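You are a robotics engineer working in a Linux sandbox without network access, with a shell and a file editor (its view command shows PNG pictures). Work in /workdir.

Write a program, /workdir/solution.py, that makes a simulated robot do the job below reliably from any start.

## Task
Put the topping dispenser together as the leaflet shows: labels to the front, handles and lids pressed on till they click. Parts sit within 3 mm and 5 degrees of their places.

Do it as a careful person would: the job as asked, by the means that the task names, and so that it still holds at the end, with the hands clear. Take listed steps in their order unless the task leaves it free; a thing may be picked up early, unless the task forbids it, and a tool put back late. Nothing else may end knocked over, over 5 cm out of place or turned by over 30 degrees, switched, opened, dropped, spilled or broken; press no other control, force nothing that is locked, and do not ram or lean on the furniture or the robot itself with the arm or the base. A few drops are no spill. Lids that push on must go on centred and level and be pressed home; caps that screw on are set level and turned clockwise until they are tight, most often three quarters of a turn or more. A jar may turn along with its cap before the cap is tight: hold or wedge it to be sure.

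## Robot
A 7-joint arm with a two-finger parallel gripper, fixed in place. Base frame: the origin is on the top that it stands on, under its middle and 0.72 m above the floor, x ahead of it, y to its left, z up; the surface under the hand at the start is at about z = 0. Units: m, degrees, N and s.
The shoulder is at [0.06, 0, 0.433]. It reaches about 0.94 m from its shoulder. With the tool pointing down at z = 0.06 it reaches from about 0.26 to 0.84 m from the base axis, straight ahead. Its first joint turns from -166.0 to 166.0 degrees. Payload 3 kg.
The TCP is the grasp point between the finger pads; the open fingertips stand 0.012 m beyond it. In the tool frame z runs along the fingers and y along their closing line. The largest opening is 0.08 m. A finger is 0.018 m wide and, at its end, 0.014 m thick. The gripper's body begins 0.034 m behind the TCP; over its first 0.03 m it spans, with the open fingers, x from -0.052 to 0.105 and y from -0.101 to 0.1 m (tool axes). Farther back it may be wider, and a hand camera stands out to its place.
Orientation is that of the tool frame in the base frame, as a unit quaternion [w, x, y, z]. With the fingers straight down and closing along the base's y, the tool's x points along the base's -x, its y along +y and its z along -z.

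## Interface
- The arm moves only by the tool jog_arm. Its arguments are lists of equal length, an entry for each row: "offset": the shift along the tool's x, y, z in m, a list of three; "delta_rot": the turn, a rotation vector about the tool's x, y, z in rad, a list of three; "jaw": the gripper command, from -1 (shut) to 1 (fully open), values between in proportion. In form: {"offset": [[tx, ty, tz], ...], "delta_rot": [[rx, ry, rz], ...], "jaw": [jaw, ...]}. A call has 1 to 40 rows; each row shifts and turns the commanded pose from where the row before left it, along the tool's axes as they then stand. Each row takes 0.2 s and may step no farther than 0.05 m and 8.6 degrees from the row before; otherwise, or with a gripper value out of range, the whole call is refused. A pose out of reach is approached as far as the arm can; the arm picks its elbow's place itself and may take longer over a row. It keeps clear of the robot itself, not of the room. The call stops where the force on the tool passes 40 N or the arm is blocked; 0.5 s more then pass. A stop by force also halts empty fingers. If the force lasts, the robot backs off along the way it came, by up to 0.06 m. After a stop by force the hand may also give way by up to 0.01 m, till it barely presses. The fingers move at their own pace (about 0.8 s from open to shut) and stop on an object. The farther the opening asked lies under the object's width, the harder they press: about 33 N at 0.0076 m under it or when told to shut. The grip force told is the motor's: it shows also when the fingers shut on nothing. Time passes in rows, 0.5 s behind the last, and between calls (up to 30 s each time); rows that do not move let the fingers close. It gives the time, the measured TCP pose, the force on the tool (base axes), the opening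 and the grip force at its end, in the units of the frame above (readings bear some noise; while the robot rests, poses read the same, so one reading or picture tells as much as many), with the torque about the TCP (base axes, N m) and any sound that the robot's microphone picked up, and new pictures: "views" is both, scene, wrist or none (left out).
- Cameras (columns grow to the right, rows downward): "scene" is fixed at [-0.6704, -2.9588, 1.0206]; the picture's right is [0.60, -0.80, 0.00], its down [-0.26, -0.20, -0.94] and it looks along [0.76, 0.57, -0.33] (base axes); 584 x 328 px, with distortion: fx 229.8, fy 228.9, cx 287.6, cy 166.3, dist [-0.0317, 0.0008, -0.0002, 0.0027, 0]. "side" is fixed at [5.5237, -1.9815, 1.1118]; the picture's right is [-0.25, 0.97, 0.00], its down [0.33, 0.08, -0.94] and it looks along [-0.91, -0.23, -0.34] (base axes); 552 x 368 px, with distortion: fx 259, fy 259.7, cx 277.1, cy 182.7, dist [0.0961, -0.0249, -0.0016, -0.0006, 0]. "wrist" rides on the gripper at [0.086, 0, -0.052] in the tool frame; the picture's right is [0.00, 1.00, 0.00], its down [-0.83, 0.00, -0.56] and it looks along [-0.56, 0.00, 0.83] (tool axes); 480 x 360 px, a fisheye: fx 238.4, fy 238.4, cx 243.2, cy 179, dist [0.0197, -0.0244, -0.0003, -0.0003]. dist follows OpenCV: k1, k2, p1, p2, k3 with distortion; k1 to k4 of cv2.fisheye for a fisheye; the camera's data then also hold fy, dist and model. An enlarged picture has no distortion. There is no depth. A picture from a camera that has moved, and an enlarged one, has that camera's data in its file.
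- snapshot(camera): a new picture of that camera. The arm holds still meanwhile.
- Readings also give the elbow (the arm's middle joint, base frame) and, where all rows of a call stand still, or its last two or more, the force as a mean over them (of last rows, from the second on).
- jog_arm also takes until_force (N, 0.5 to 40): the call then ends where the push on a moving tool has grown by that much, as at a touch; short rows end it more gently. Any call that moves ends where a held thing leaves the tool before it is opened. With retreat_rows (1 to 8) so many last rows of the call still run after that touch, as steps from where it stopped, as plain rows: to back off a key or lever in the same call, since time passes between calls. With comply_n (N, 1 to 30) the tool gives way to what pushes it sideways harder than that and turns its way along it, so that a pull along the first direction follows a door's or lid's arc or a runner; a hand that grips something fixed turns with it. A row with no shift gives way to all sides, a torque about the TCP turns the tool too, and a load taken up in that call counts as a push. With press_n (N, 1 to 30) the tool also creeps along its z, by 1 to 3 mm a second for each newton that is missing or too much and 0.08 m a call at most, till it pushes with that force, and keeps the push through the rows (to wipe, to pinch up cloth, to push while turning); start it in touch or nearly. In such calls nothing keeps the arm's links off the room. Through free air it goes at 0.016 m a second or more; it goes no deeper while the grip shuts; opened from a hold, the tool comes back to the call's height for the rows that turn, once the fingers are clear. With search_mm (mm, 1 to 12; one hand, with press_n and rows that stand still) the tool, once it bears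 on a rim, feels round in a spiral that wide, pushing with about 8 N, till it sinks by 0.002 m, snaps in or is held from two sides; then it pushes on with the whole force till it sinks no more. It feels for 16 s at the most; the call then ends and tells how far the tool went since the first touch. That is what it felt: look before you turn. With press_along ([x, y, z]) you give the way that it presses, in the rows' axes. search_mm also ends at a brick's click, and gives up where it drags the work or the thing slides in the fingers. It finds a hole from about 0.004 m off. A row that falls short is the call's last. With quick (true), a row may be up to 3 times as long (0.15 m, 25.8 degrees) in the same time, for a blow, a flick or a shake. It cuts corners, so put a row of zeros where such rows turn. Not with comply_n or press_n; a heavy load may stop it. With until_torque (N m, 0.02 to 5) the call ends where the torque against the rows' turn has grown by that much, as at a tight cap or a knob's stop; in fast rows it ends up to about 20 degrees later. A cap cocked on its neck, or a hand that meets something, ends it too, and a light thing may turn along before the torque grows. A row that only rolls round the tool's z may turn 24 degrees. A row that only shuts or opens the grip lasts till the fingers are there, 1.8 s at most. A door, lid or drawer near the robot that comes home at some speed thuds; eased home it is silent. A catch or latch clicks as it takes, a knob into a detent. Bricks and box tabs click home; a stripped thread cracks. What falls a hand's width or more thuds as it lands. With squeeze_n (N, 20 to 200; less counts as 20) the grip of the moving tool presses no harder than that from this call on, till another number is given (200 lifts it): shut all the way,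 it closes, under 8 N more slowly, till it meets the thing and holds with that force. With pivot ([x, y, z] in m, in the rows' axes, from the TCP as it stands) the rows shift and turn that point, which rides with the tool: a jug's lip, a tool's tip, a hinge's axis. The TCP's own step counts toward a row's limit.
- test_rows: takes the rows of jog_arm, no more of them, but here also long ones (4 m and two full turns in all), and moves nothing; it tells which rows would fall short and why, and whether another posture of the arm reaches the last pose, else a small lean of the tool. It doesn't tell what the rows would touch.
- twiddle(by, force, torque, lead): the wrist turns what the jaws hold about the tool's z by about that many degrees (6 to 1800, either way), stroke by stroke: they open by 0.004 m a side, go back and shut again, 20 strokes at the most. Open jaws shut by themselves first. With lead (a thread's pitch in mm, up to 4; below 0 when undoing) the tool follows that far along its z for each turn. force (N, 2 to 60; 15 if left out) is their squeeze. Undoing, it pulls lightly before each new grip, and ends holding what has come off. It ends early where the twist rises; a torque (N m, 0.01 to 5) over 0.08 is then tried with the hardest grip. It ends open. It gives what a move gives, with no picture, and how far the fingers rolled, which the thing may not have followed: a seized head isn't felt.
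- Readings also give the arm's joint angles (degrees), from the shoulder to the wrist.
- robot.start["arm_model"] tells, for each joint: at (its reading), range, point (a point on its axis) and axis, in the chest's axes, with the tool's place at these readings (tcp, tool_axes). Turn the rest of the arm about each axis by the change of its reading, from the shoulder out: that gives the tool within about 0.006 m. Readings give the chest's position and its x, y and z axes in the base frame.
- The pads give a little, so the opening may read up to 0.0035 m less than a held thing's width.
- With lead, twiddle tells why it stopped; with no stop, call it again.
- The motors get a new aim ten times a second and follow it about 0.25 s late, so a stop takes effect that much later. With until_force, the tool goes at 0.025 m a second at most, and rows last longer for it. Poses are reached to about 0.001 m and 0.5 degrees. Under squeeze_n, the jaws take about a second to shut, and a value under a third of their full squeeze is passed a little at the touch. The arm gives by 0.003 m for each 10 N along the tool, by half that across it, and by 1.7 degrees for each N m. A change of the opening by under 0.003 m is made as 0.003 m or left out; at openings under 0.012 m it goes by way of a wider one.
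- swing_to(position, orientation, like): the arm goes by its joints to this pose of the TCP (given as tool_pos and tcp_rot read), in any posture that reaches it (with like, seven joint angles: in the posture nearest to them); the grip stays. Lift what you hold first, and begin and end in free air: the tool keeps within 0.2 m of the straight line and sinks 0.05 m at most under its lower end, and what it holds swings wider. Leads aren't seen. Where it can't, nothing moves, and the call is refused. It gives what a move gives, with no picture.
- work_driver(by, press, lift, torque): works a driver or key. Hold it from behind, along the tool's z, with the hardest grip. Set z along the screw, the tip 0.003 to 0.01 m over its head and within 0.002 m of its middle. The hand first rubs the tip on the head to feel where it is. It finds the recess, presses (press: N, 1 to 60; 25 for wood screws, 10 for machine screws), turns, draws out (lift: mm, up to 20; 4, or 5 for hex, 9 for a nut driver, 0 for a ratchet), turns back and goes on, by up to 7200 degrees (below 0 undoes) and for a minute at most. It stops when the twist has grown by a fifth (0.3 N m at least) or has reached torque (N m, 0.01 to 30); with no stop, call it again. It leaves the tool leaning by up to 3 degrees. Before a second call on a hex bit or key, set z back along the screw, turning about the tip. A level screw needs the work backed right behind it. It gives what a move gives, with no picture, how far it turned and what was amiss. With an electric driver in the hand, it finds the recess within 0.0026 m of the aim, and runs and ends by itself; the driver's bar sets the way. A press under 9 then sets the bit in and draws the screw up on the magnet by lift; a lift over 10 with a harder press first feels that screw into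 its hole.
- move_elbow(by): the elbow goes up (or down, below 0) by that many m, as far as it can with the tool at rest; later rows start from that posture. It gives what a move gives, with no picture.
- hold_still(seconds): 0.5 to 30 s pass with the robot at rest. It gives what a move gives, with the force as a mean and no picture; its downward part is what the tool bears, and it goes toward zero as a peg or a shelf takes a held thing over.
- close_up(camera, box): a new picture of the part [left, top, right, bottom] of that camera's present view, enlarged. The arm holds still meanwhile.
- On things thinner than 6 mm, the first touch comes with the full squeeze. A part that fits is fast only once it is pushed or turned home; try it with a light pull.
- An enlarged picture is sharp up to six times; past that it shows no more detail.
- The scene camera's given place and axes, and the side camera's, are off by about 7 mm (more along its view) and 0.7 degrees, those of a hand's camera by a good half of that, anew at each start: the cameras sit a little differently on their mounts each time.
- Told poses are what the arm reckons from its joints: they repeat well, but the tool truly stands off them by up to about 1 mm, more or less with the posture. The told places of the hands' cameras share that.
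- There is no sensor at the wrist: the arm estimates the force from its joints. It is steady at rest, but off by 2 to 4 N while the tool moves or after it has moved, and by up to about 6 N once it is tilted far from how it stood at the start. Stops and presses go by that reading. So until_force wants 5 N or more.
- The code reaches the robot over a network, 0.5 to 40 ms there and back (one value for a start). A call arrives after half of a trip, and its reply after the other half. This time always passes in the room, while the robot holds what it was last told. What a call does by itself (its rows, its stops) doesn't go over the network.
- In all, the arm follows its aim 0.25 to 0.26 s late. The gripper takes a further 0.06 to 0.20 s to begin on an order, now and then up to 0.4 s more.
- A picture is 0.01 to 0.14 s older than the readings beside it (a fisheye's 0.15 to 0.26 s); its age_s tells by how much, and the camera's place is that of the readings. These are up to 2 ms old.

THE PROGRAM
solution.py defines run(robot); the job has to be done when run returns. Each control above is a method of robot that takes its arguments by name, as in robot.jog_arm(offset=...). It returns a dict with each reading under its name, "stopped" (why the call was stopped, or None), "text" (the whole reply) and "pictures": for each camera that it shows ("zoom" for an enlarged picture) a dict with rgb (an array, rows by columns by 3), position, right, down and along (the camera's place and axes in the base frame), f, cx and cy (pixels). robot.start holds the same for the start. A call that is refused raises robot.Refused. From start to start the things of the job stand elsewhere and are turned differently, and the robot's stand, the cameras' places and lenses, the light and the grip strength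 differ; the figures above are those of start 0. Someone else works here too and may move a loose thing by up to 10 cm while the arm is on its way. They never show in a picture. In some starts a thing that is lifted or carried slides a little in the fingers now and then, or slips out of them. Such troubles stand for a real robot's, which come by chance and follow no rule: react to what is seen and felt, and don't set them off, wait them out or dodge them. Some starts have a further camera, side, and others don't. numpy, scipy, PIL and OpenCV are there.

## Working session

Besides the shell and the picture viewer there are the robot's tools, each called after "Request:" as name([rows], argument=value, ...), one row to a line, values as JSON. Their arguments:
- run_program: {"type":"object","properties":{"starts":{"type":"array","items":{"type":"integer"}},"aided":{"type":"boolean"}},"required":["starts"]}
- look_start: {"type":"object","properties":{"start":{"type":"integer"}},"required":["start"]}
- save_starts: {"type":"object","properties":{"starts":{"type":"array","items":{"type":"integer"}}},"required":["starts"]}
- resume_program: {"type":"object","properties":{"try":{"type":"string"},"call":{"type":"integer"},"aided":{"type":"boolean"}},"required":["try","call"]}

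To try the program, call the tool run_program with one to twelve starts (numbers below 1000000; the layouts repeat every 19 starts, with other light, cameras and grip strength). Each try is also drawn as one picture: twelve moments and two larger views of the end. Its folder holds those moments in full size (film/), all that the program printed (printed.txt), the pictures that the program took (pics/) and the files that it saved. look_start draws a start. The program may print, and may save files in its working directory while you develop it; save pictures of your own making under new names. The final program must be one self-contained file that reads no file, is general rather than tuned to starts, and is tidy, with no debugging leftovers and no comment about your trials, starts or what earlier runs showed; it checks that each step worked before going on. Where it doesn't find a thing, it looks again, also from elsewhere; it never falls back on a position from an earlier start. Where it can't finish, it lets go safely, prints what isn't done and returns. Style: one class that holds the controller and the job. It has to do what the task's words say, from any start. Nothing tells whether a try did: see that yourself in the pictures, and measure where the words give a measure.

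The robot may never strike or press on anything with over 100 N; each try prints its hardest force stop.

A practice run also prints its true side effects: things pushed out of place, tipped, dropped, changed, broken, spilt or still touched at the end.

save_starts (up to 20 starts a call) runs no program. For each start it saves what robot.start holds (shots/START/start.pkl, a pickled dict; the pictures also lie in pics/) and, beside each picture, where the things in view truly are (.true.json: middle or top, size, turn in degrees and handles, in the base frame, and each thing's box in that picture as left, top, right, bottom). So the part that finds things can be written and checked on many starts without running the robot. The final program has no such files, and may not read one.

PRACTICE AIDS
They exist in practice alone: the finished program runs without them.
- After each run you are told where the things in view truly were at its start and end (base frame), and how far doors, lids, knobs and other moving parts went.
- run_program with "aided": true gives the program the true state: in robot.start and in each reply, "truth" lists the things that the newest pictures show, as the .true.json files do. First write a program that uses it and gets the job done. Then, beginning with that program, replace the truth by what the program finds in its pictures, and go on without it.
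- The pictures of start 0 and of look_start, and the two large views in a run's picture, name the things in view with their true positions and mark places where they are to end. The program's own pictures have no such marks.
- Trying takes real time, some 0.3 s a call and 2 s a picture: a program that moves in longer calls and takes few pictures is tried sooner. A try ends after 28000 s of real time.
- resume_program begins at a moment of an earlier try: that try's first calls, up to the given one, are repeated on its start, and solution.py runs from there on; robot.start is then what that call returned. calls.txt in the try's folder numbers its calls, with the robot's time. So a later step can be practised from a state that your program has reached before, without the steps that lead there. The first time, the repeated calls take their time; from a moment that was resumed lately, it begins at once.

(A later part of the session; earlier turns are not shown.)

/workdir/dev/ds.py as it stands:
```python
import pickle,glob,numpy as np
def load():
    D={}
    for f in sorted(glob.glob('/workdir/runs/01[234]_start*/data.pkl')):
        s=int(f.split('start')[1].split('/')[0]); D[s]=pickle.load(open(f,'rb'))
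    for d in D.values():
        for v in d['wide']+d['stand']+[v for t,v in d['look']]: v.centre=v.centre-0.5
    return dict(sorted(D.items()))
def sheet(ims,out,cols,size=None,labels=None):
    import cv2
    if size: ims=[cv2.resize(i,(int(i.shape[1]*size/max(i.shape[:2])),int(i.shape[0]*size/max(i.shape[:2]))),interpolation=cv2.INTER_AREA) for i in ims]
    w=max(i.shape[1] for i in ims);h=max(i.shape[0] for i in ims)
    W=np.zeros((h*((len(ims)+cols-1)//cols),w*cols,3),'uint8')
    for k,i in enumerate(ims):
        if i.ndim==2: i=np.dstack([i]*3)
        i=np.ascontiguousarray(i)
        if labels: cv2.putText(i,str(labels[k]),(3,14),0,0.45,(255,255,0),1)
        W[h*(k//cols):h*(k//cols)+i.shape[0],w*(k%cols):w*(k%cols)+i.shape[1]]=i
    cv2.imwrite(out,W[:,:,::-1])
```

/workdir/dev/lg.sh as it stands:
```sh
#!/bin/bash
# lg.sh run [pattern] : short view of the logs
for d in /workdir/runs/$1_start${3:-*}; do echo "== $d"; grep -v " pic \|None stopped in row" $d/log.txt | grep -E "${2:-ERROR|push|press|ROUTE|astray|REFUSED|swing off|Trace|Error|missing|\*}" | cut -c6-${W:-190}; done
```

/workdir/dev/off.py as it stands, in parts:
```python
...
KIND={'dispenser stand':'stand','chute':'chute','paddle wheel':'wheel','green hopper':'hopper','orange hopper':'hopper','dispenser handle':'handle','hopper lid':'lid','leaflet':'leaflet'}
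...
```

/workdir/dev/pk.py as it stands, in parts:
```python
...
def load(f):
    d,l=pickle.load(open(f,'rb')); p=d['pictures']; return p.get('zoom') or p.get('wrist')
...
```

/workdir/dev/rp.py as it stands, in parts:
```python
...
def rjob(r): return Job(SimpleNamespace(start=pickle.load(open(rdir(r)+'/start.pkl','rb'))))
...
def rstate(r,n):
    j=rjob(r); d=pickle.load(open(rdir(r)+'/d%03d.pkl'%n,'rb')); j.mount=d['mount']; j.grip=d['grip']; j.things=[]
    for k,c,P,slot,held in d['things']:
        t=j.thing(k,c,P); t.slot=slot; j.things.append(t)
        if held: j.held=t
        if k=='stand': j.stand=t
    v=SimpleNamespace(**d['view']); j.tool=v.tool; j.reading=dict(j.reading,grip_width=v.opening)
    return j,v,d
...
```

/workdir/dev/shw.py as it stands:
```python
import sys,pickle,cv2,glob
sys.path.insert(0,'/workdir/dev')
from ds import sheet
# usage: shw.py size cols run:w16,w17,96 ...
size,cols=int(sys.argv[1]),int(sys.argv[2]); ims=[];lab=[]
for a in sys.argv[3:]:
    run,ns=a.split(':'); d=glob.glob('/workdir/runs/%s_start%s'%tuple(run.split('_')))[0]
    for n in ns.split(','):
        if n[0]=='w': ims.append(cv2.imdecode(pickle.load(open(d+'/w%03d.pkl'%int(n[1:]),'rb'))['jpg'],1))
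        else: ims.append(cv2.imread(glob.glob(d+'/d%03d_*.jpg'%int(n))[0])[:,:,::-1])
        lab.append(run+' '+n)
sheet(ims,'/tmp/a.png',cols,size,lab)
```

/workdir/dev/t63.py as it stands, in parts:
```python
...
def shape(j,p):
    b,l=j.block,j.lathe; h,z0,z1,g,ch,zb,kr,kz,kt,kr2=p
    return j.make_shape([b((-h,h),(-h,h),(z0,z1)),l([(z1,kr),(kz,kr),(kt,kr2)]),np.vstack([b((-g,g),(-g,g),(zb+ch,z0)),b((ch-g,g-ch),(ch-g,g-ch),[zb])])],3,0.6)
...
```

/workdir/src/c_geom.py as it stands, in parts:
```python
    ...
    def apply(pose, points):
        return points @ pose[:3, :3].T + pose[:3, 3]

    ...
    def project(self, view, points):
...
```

View /tmp/a.png

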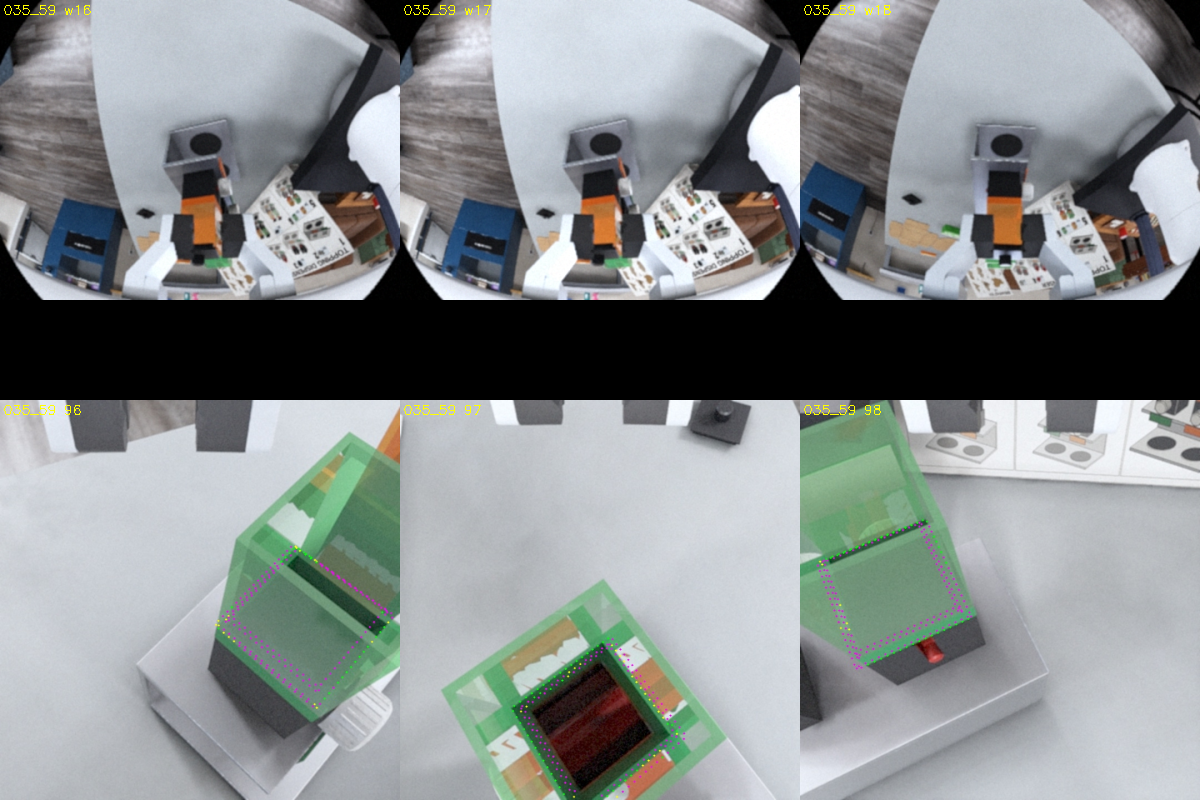

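```bash
cd /workdir; f=runs/035_start50/log.txt; grep " pic " $f | awk '($2>=1290 && $2<=1330)' | cut -c1-100 | tr '\n' ';'; echo; grep -v " pic \| hop " runs/035_start57/log.txt | awk '($2>=930 && $2<=1100)' | cut -c1-170 | head -40; W=150 dev/lg.sh 035 "ERROR|DROPPED|SABOTAGE|HANGING|^ *[0-9]+ +[0-9]+ found tumbled|SHOVE|FELL|Trace|thud" 61 | head; W=150 dev/lg.sh 035 "SABOTAGE|thud|creep" 54 | head -5;  W=150 dev/lg.sh 035 "\* None the force" 56
```

```text
1861 1299    pic 103;1873 1308    pic 104;1882 1318    pic 105;1892 1324    pic 106;
1412  940 REFUSED it found no way there; nothing moved
1413  941 REFUSED it found no way there; nothing moved
1418  943 grip hopper 0.856 [-0.9 0.2 -0.1 -0.1 0.3 0.1] 0.857 [-0.9 0.4 -0.1 -0.2 0.3 -0] T[-0.1 0.3 -0.1] y-0.5 t0
1418  943 mate stand 0.92 [0.7 0.8 0.4 0 0 0.2] 0.92 [0.7 0.8 0.2 0 0 0.2] T[-0.6 0.4 -0.2] y0.0 t0
1422  947 SABOTAGE hopper [50.00 2.00 166.00]
1422  947 ERROR hopper 1 the arm was stopped
1426  949 REFUSED it found no way there; nothing moved
1427  950 REFUSED it found no way there; nothing moved
1428  951 SHORT (0.0389 0.11) [0.276 -35.30 0.252 108.46 0.009 39.44] clock: 950.9
1430  951 grip hopper 0.316 [0.4 0.2 0 0.1 -0.7 0.1] 0.809 [-12.10 -0.2 15.90 -0 0.4 0.1] T[-0.3 0 19.30] y-0.0 t0
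1430  951 snag [0.285 -0.16] 4.18e-05 3.40
1430  951 snag [0.285 -0.16] 4.18e-05 3.40
1430  951 snag [0.285 -0.16] 4.18e-05 3.40
1430  951 snag [0.285 -0.16] 4.18e-05 3.40
1431  951 snag [0.285 -0.16] 4.18e-05 3.40
1431  951 snag [0.285 -0.16] 4.18e-05 3.40
1431  951 creep None
1432  951 route 3 [0.276 -35.30 0.252 108.46 0.009 39.44] [0.191 -70.84 0.109 -52.14 0 40.00]
1447  960 grip hopper 0.651 [0.8 -1.80 -0.2 1.50 -0.3 -0] 0.843 [-1.80 -0.7 -1.60 1.20 -2.10 -0.9] T[0.7 1.70 0.3] y-1.1 t1
1452  965 put hopper [-0.3 -0.4 -0.4 -0.1 -0.1 -0.1] [0.63 1.16 0.94]
1455  971 cramped ()
1455  971 label (0) T[-0.5 0.2 -0.5] y0.2 t0
1458  971 PLAN hopper 1 hopper move 40 101.73 [0.34 -66.43 0.08 -53.57 0 40.00]
1462  976 look hopper 0.917 [0.1 -0.4 -0.7 -0 0 0] T[-0.4 -0.2 -1.20] y0.2 t0
1466  982 look hopper 0.889 [0.1 -0.1 -0.6 -0 0 0] T[-0.3 -0.3 -1.10] y0.2 t0
1468  985 width 0.056 [0.47 -0.43 0.25]
1471  986 creep (18 [10.00 10.00 10.00 10.00 11.00])
1479  993 grip hopper 0.897 [-0.1 0.2 0.6 -0.3 -0.1 -0.1] 0.897 [-0.1 0.4 0.6 -0.4 -0.1 -0.2] T[-0.1 -0 -0.8] y0.2 t0
1485  999 put hopper [0.2 -0.2 -0.4 -0.1 0.2 0.3] [-0.09 0.42 0.54]
1489 1004 cramped ()
1489 1004 label (0) T[-0.8 0.1 -0.5] y0.1 t0
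1489 1004 PLAN hopper 1 hopper fit 10 46.59 [0.275 -35.16 0.231 -71.83 -0 10.00]
1494 1011 look hopper 0.882 [0.5 0.5 -0.5 -0 -0 0] T[-0.3 0.6 -1.00] y0.1 t0
1499 1019 look hopper 0.818 [0.1 0.1 -0.4 -0 -0 0] T[-0.2 0.6 -0.9] y0.2 t0
1501 1021 width 0.056 [0.21 -0.54 1.32]
1503 1023 creep (53 [10.00 10.00 10.00 14.00 19.00 20.00 21.00 25.00 26.00 26.00 26.00 26.00 26.00 26.00])
1527 1040 grip hopper 0.812 [1.70 -0.4 0.8 0.3 0.3 0] 0.812 [1.70 -0.4 0.8 0.3 0.3 0] T[0.2 0.7 -0.1] y0.2 t0
1527 1040 mate chute 0.188 [-0.4 -0.1 -0.1 0 0 -0.3] 0.259 [4.50 9.50 0.2 0 0 0.8] T[-5.80 3.40 -0.1] y16.7 t0
1527 1040 ERROR hopper 1 the dispenser isn't where it stood
1538 1048 grip hopper 0.824 [-0.4 0 -0.1 0 0 0] 0.824 [-0.4 0 -0.1 0 0 0] T[-0.1 0.2 -0.8] y0.2 t0
== /workdir/runs/035_start61
 138 SABOTAGE chute [97.00 70.00 126.00]
 141 ERROR chute 1 the arm was stopped
 142 DROPPED chute [0.428 0.177 0.162] T[-89.40 50.70 175.60] y-81.3 t90
 246 ERROR chute 0 the chute's slots are on its other sides
 268 ERROR chute 0 the chute has moved
 294   * thud stopped in row 8: the held thing left the tool; the commanded pose is now the measured one [0.5 0.4 -0.8]
 294 ERROR chute 0 the arm was stopped
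 296 DROPPED chute [0.465 0.118 0.138] T[138.00 -109.70 20.50] y-67.8 t0
== /workdir/runs/035_start54
 139 creep (52 [9.00 9.00 9.00 9.00 9.00 13.00 17.00 18.00 18.00 18.00 19.00 19.00 19.00])
 197 creep (50 [10.00 10.00 10.00 10.00 12.00 11.00 11.00 13.00 18.00 20.00 20.00 20.00 20.00])
 209 SABOTAGE chute [-125.00 29.00 137.00]
 212   * thud None [0.42 -1.13 -2.20]
== /workdir/runs/035_start56
```

```bash
cd /workdir/dev; python3 shw.py 400 3 035_50:104,105,106; grep -iE "lid|side eff|dropped" ../runs/035_start50/printed.txt | head; grep -v " pic \| hop " ../runs/035_start61/log.txt | awk '($2>=142 && $2<=300)' | cut -c1-170 | head -40
```

```text
Stopped: no lid is to be seen
Not fitted: left lid
 344  142 DROPPED chute [0.428 0.177 0.162] T[-89.40 50.70 175.60] y-81.3 t90
 360  160 still hopper 3 0.746
 361  160 still wheel 2 0.866
 361  160 still handle 3 0.697
 361  160 still handle 3 0.758
 459  186 study chute 0.665
 459  186 found chute black 0.666 [0.517 0.125 0.028] T[0.1 -1.10 -0.2] y-89.7 t90
 460  186 cramped ()
 461  186 PLAN chute 1 chute fit 0 5.23 [0.388 37.08 0.147 43.47 0 0]
 468  194 look chute 0.87 [0.1 -0.7 0 0 0 0] T[0.4 -0.8 -0.7] y-0.2 t0
 468  194 slots 0.87 0.659
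 475  202 look chute 0.787 [0.1 -0.3 -0.3 0 0 -0] T[0.4 -1.10 -0.4] y-0.2 t0
 475  202 slots 0.787 0.576
 477  204 width 0.056 [0.46 -0.75 0.82]
 480  206 creep (44 [9.00 13.00 15.00 13.00 11.00 10.00 10.00 14.00 18.00 19.00 19.00])
 502  218 grip chute 0.779 [0.3 -0.7 0.4 0.1 -0.1 -0] 0.78 [0.3 -0.7 0.4 0.1 -0.1 -0] T[0.2 -1.70 -0.9] y0.5 t0
 503  218 mate stand 0.785 [0.1 -0.5 -1.10 0 0 -0] 0.79 [0 -0.6 -1.20 0 0 0] T[1.40 -1.40 -1.50] y-0.5 t0
 518  225 grip chute 0.767 [0.1 0.2 -0.1 0 -0.1 -0] 0.77 [0.1 0.2 -0.1 0 -0.1 -0] T[0.2 -1.70 -0.7] y0.5 t0
 520  225 mate stand 0.791 [0.4 -0.2 0.1 0 0 0] 0.809 [0.6 -0.5 -0.1 0 0 0.2] T[1.10 -1.70 -1.40] y-0.5 t0
 535  235   * None stopped in row 16: the force on the tool changed by as much as was asked; the commanded po [0.3 0.1 0.6]
 535  235 push 0.701 [0.4 0.1 0.7 -0.1 -0 -0.1] [0.3 0.1 0.6] T[0.5 -1.90 -0.5] y0.4 t0 rel[50.20 2.90 119.00] 179
 540  240 seated chute 0.853 [-0.2 0.3 0.6 -0 0.1 -0.4] T[0.5 -1.50 -1.20] y0.5 t0 rel[50.20 2.90 119.00] 179
 540  240 cramped ()
 544  240 PLAN chute 0 chute move 47 72.55 [0.249 -5.55 0.07 125.55 -0 -43.00]
 551  246 look chute 0.583 [-0.5 0.3 0.6 0 0 -0.1] T[-0.3 -0.9 0.4] y-89.9 t90
 552  246 slots 0.583 0.865
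 552  246 ERROR chute 0 the chute's slots are on its other sides
 556  251 cramped ()
 558  251 PLAN chute 0 chute move -25 77.29 [0.249 -5.55 0.07 -84.45 0 65.00]
 566  260 look chute 0.787 [1.20 0.2 -1.40 0 -0 -0] T[0.9 -0.7 -1.00] y-44.9 t90
 567  260 slots 0.787 0.584
 574  268 look chute 0.516 [3.10 9.20 1.00 -0 -0 -4.30] T[5.10 5.50 1.00] y-49.2 t90
 574  268 slots 0.516 0.505
 574  268 ERROR chute 0 the chute has moved
 577  272 cramped ()
 580  272 PLAN chute 0 chute move -25 125.20 [0.249 -5.55 0.07 -84.45 0 65.00]
 585  276 look chute 0.811 [-3.30 -9.10 -1.10 0 -0 4.30] T[0.8 -0.6 -1.10] y-44.9 t90
 585  276 slots 0.811 0.609
 594  288 look chute 0.828 [0.3 -0.1 -0.8 0 -0 0] T[1.10 -0.7 -0.8] y-44.9 t90
 594  288 slots 0.828 0.583
```

View /tmp/a.png

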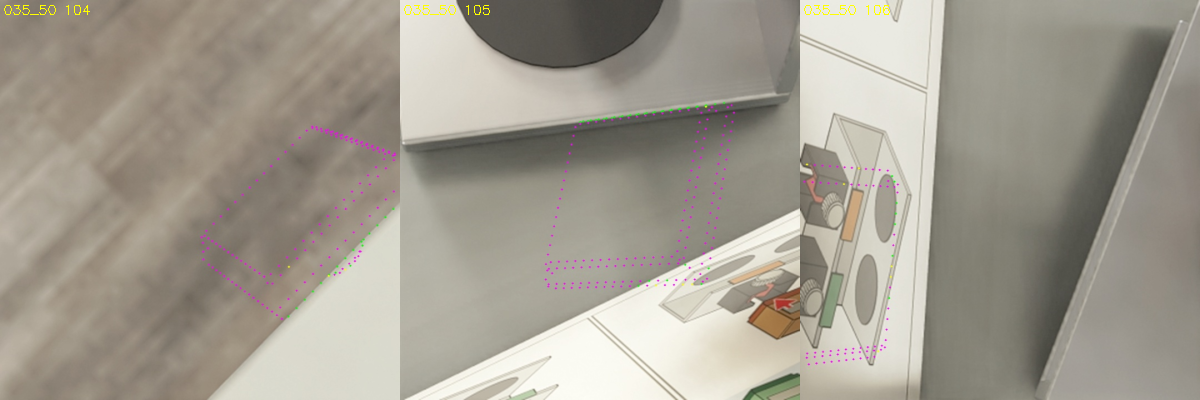

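```bash
cd /workdir; cat src/e_fit.py; sed -n 1,65p src/f_find.py
```

```text
    # ------------------------------------------------------------ model fitting

    def eye(self, view):
        return (view.told @ self.mount)[:3, 3]

    @staticmethod
    def in_frame(view, pixels, border=3):
        inside = ((pixels > border) & (pixels < np.array(view.rgb.shape[1::-1]) - border - 1)).all(-1)
        return inside if view.dist is None else inside & (np.linalg.norm(pixels - view.centre, axis=-1) < 1.1 * view.f)

    @staticmethod
    def sample(image, pixels):
        flat = np.asarray(pixels, np.float32).reshape(len(pixels), -1, 2)
        values = cv2.remap(image, flat, None, cv2.INTER_LINEAR, borderMode=cv2.BORDER_REPLICATE)
        return values.reshape(pixels.shape[:-1] + image.shape[2:])

    @staticmethod
    def tones(view):
        """The picture, smoothed and with its dark tones lifted."""
        if not hasattr(view, "tones"):
            view.tones = cv2.GaussianBlur((view.rgb.astype(np.float32) / 255 + 0.02) ** 0.7, (0, 0), 0.8)
        return view.tones

    def hidden(self, view, points, screens):
        """Which of the points lie outside the picture or behind one of the (shape, pose) screens."""
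        hidden = ~self.in_frame(view, self.project(view, points))
        for shape, pose in screens:
            hidden[~hidden] = self.blocked(shape, pose, points[~hidden], self.eye(view))
        return hidden

    def edges(self, view, shape, pose, screens=()):
        """The edge samples in view: their indices, their normals in the picture and their weights."""
        eye = self.apply(np.linalg.inv(pose), self.eye(view))
        rays = eye - shape.points
        rays /= np.linalg.norm(rays, axis=1, keepdims=True)
        facing = np.einsum("nkj,nj->nk", shape.normals, rays)
        outline = (facing > 0).sum(1) == 1
        crease = (facing > 0.1).all(1) & (np.prod(shape.normals, 1).sum(1) < 0.85)
        index = np.flatnonzero(outline | crease)
        index = index[~self.hidden(view, self.apply(pose, shape.points[index]), [(shape, pose), *screens])]
        ends = [self.project(view, self.apply(pose, shape.points[index] + way * shape.tangents[index]))
                for way in (-MM / 2, MM / 2)]
        along = ends[1] - ends[0]
        scale = np.linalg.norm(along, axis=1) + 1e-9
        weights = shape.lengths[index] / MM * scale * np.where(outline[index], 1, 0.5)
        if shape.inner < 1:
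            weights[self.backed(view, shape, pose, index)] *= shape.inner
        return index, along[:, ::-1] * [1, -1] / scale[:, None], weights

    def backed(self, view, shape, pose, index):
        """Which of the edge samples are seen against the shape itself."""
        eye = self.apply(np.linalg.inv(pose), self.eye(view))
        beside = shape.points[index] + 0.4 * MM * shape.normals[index].sum(1)
        return self.blocked(shape, np.eye(4), 3 * beside - 2 * eye, eye)

    def in_sight(self, shape, pose, views, screens):
        """The share of the shape's edges in the views that the screens leave to be seen."""
        free, seen = (sum(self.edges(view, shape, pose, [*some, *self.hand(view)])[2].sum() for view in views)
                      for some in ([], screens))
        return seen / max(free, 1e-9)

    def find_edges(self, view, pixels, normals, reach, broad=0):
        """For each pixel, how far along its normal the picture has an edge, and how clear that is.

        With broad, the two sides have to differ that many pixels away too, so that no thin line passes for an edge.
        """
        steps = np.arange(-np.ceil(1.5 * reach) - 2, np.ceil(1.5 * reach) + 3)
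        line = pixels[:, None] + steps[:, None] * normals[:, None]
        side = (normals[:, ::-1] * [1, -1])[:, None]
        profile = sum(self.sample(self.tones(view), line + way * side) for way in (-2, 0, 2)) / 3
        slope = np.linalg.norm(profile[:, 2:] - profile[:, :-2], axis=2)
        before, middle, after = slope[:, :-2], slope[:, 1:-1], slope[:, 2:]
        places = steps[2:-2] + 0.5 * (before - after) / np.minimum(before - 2 * middle + after, -1e-9)
        clarity = np.where((middle >= before) & (middle > after), middle ** 2 / (middle ** 2 + 0.04 ** 2), 0)
        if np.any(broad):
            away = (broad[:, None] * normals)[:, None]
            first, second = (self.sample(self.tones(view), line[:, 2:-2] + way * away) for way in (-1, 1))
            contrast = ((first - second) ** 2).sum(2)
            clarity *= np.where(broad[:, None] > 0, contrast / (contrast + 0.12 ** 2), 1)
        best = np.argmax(clarity * middle ** 0.25 * np.exp(-0.5 * np.minimum((places / reach) ** 2, 50)), 1)
        rows = np.arange(len(pixels))
        return np.where(clarity[rows, best] > 0, places[rows, best], 0), clarity[rows, best]

    def fit(self, shape, pose, views, spread, screens=(), reach=(8, 5, 3, 2, 1.5, 1.5), axes=None,
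            mount_spread=None, start=None):
        """Fits the pose to the edges in the views; returns it and the share of its edges that agree.

        spread tells how far it may shift (mm) and turn (degrees) about its middle in the given axes.
        With mount_spread, the camera's place on the hand is fitted too.
        """
        frame = self.shift(*self.apply(pose, shape.middle))
        frame[:3, :3] = np.eye(3) if axes is None else axes[:3, :3]
        local, mount = np.linalg.solve(frame, pose), self.mount
        units = np.tile(np.repeat([MM, np.radians(1)], 3), 2)
        spread = np.r_[spread, np.zeros(6) if mount_spread is None else mount_spread] * units
        free = np.flatnonzero(spread)

        def place(state):
            self.mount = mount @ self.screw(state[6:])
            return frame @ self.screw(state[:6]) @ local

        def pixels(state, view, index):
            return self.project(view, self.apply(place(state), shape.points[index]))

        state, agree, total = np.zeros(12), 0.0, 0.0
        if start is not None:
            state[free] = self.between(frame, start @ np.linalg.inv(local))[free]
        for width in reach:
            slopes, misses, weights, agree, total = [], [], [], 0.0, 0.0
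            for view in views:
                index, normals, weight = self.edges(view, shape, place(state), [*screens, *self.hand(view)])
                if len(index) == 0:
                    continue
                base = pixels(state, view, index)
                pixel = np.linalg.norm(frame[:3, 3] - self.eye(view)) / view.f / MM
                broad = shape.glossy and ~self.backed(view, shape, place(state), index) * max(1.5, 1.6 / pixel)
                miss, clarity = self.find_edges(view, base, normals, width, broad)
                slopes.append(np.stack([((pixels(state + 1e-5 * np.eye(12)[k], view, index) - base) * normals).sum(1)
                                        for k in free], 1) / 1e-5)
                misses.append(miss)
                trust = 0.1 if mount_spread is None else min(1, 300 * pixel ** 2 / weight.sum())
                weights.append(weight * clarity * trust)
                agree += weight @ (clarity / (1 + (miss / 1.4) ** 4))
                total += weight.sum()
            if not slopes:
                break
            slope, miss, weight = np.vstack(slopes), np.concatenate(misses), np.concatenate(weights)
            step = np.zeros(len(free))
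            for _ in range(4):
                robust = weight / (1 + ((miss - slope @ step) / (0.4 * width)) ** 2) ** 2 / (0.4 * width) ** 2
                step = np.linalg.solve(slope.T * robust @ slope + np.diag(spread[free] ** -2.0),
                                       slope.T * robust @ miss - state[free] / spread[free] ** 2)
            state[free] += step
        return place(state), agree / max(total, 1e-9)

    # ---------------------------------------------------------------- finding

    @staticmethod
    def grain(image, blur):
        """Edge strength, from 0 to 1, times the cosine and sine of twice the edge's direction."""
        dx, dy = (cv2.Sobel(image, cv2.CV_32F, *order) / 4 for order in ((1, 0), (0, 1)))
        field = np.dstack([(dx * dx - dy * dy).sum(2), 2 * (dx * dy).sum(2)])
        field /= np.linalg.norm(field, axis=2, keepdims=True) + 0.12 ** 2
        return cv2.GaussianBlur(field, (0, 0), blur) * max(1.0, 0.7 * blur)

    @staticmethod
    def doubled(normals):
        return np.c_[normals[:, 0] ** 2 - normals[:, 1] ** 2, 2 * normals[:, 0] * normals[:, 1]]

    def scan(self, shape, poses, views, span, step, screens=(), ways=np.eye(3)[:2]):
        """Slides each pose over a grid along two ways; the best of each, best first, with its score."""
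        ticks = np.arange(-round(span / step), round(span / step) + 1) * step
        grid = np.array(list(itertools.product(ticks, ticks)))
        middle = self.apply(poses[0], shape.middle)
        fields = [self.grain(self.tones(view), max(0.6, 0.5 * step * view.f / np.linalg.norm(middle - self.eye(view))))
                  for view in views]
        found = []
        for pose in poses:
            score, total = np.zeros(len(grid)), 1e-9
            for view, field in zip(views, fields):
                index, normals, weights = self.edges(view, shape, pose, [*screens, *self.hand(view)])
                if len(index) < 5:
                    continue
                marks = np.cumsum(weights)
                few = np.searchsorted(marks, (np.arange(60) + 0.5) / 60 * marks[-1])
                points = self.apply(pose, shape.points[index[few]])
                values = self.sample(field, self.project(view, points[:, None] + grid @ ways))
                score += np.einsum("ngk,nk->g", values, self.doubled(normals[few])) * marks[-1] / 60
                total += marks[-1]
            found.append((score.max() / total, self.shift(*grid[score.argmax()] @ ways) @ pose))
        return sorted(found, key=lambda entry: -entry[0])

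    def match(self, shape, poses, views, span, step, screens=(), spread=(5, 5, 0, 0, 0, 8), axes=None,
              ways=np.eye(3)[:2], tries=3, shakes=0):
        """The best fit from a scan round the poses, and the share of its edges that agree."""
        middle = self.apply(poses[0], shape.middle)
        first = max(2, *(step * view.f / np.linalg.norm(middle - self.eye(view)) for view in views))
        reach = np.maximum(first * np.array([1, 0.7, 0.5, 0.3, 0.2, 0]), 1.5)
        fits = [self.fit(shape, pose, views, spread, screens, reach, axes)
                for _, pose in self.scan(shape, poses, views, span, step, screens, ways)[:tries]]
        return self.shake(shape, *max(fits, key=lambda entry: entry[1]), views, spread, screens, axes, shakes)

    def shake(self, shape, pose, score, views, spread, screens=(), axes=None, count=12):
        """Fits anew from poses close by, since an edge is easily taken for its neighbour."""
        frame = self.shift(*self.apply(pose, shape.middle))
        frame[:3, :3] = np.eye(3) if axes is None else axes[:3, :3]
        sizes = np.minimum(spread, [3.2, 3.2, 3.2, 6, 6, 6]) * np.repeat([MM, np.radians(1)], 3)
        index, patience = 0, count
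        while index < min(patience, 4 * count):
            index += 1
            shares = (2 * (index * np.sqrt([2, 3, 5, 7, 11, 13]) % 1) - 1) * (1 if index % 2 else 0.5)
            start = frame @ self.screw(sizes * shares) @ np.linalg.solve(frame, pose)
            other, agree = self.fit(shape, pose, views, spread, screens, (4, 2.5, 1.5, 1.5), axes, start=start)
            if agree > score + 0.02:
                patience = index + count
            if agree > score:
                pose, score = other, agree
        return pose, score
```

```bash
cd /workdir/dev; export OMP_NUM_THREADS=1; cat > t70.py <<'E'
from rp import *
rows=[]
for d in sorted(glob.glob('/workdir/runs/03[0-5]_start*')):
    r=d.split('/')[-1].replace('_start','_'); ref={}
    fs=sorted(glob.glob(d+'/d*_study_*.jpg')+glob.glob(d+'/d*_tumbled_*.jpg'))
    if not fs: continue
    j=rjob(r)
    for f in fs:
        n=int(f.split('/')[-1][1:4]); 
        try: D=pickle.load(open(d+'/d%03d.pkl'%n,'rb'))
        except Exception as e: continue
        kind,pose=D['items'][0]
        if kind not in('lid','chute','handle'): continue
        j.mount=D['mount']; v=SimpleNamespace(**D['view'])
        out=cv2.convexHull(np.rint(j.project(v,j.apply(pose,j.shapes[kind].corners))).astype(np.int32))
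        m=cv2.fillConvexPoly(np.zeros(v.rgb.shape[:2],np.uint8),out,1)
        if m.sum()<200: continue
        b=np.median(v.rgb[m>0],0).mean()
        c=j.apply(pose,j.shapes[kind].middle); ds=[np.linalg.norm(t['centre']-c) for t in D['truth'] or [] if KIND.get(t['name'])==kind]
        dist=min(ds,default=1)
        if not D['truth']: continue
        col='white' if kind=='handle' else 'black'
        if dist<0.008 and len(ref.setdefault(kind,[]))<2: ref[kind].append(b); first=1
        else: first=0
        rows.append((r,n,kind,dist,b,first,dict(ref)))
    j=None
pickle.dump(rows,open('/tmp/t70.pkl','wb'))
E
time python3 t70.py; python3 - <<'E'
import pickle,numpy as np
rows=pickle.load(open('/tmp/t70.pkl','rb'))
for kind in('lid','chute','handle'):
    F=[b for r,n,k,d,b,f,ref in rows if k==kind and f]
    print(kind,'first',np.percentile(F,[0,10,50,90,100]).round())
    T=[(b/np.mean(ref[k]),r,n) for r,n,k,d,b,f,ref in rows if k==kind and not f and d<0.008]
    P=[b/np.mean(ref[k]) for r,n,k,d,b,f,ref in rows if k==kind and d>0.04 and ref.get(k)]
    print(' true',len(T),np.percentile([t[0] for t in T],[0,5,25,50,75,95,100]).round(2),[(round(a,2),r,n) for a,r,n in sorted(T)[-4:]])
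    print(' phantom',len(P),np.percentile(P,[0,5,10,25,50,75,95]).round(2))
E
```

```text
lid first [20. 26. 34. 44. 49.]
 true 38 [0.51 0.63 0.94 1.05 1.74 2.09 2.22] [(np.float64(1.97), '035_57', 112), (np.float64(2.07), '035_59', 133), (np.float64(2.17), '035_57', 128), (np.float64(2.22), '032_20', 72)]
 phantom 208 [0.36 0.93 1.06 1.73 2.61 3.3  4.78]
chute first [ 4.  8. 12. 20. 46.]
 true 139 [0.17 0.76 1.71 2.42 2.92 3.64 7.44] [(np.float64(4.84), '031_26', 18), (np.float64(5.08), '032_21', 14), (np.float64(5.3), '032_19', 22), (np.float64(7.44), '031_26', 43)]
 phantom 452 [ 0.11  1.19  1.62  2.52  3.98  5.89 10.08]
handle first [173. 202. 236. 255. 255.]
 true 61 [0.57 0.59 0.89 0.96 1.01 1.11 1.19] [(np.float64(1.11), '031_30', 48), (np.float64(1.15), '034_42', 36), (np.float64(1.17), '035_51', 44), (np.float64(1.19), '031_30', 42)]
 phantom 242 [0.06 0.17 0.28 0.46 0.66 0.87 1.04]
real	0m7.567s
user	0m6.373s
sys	0m0.734s
```

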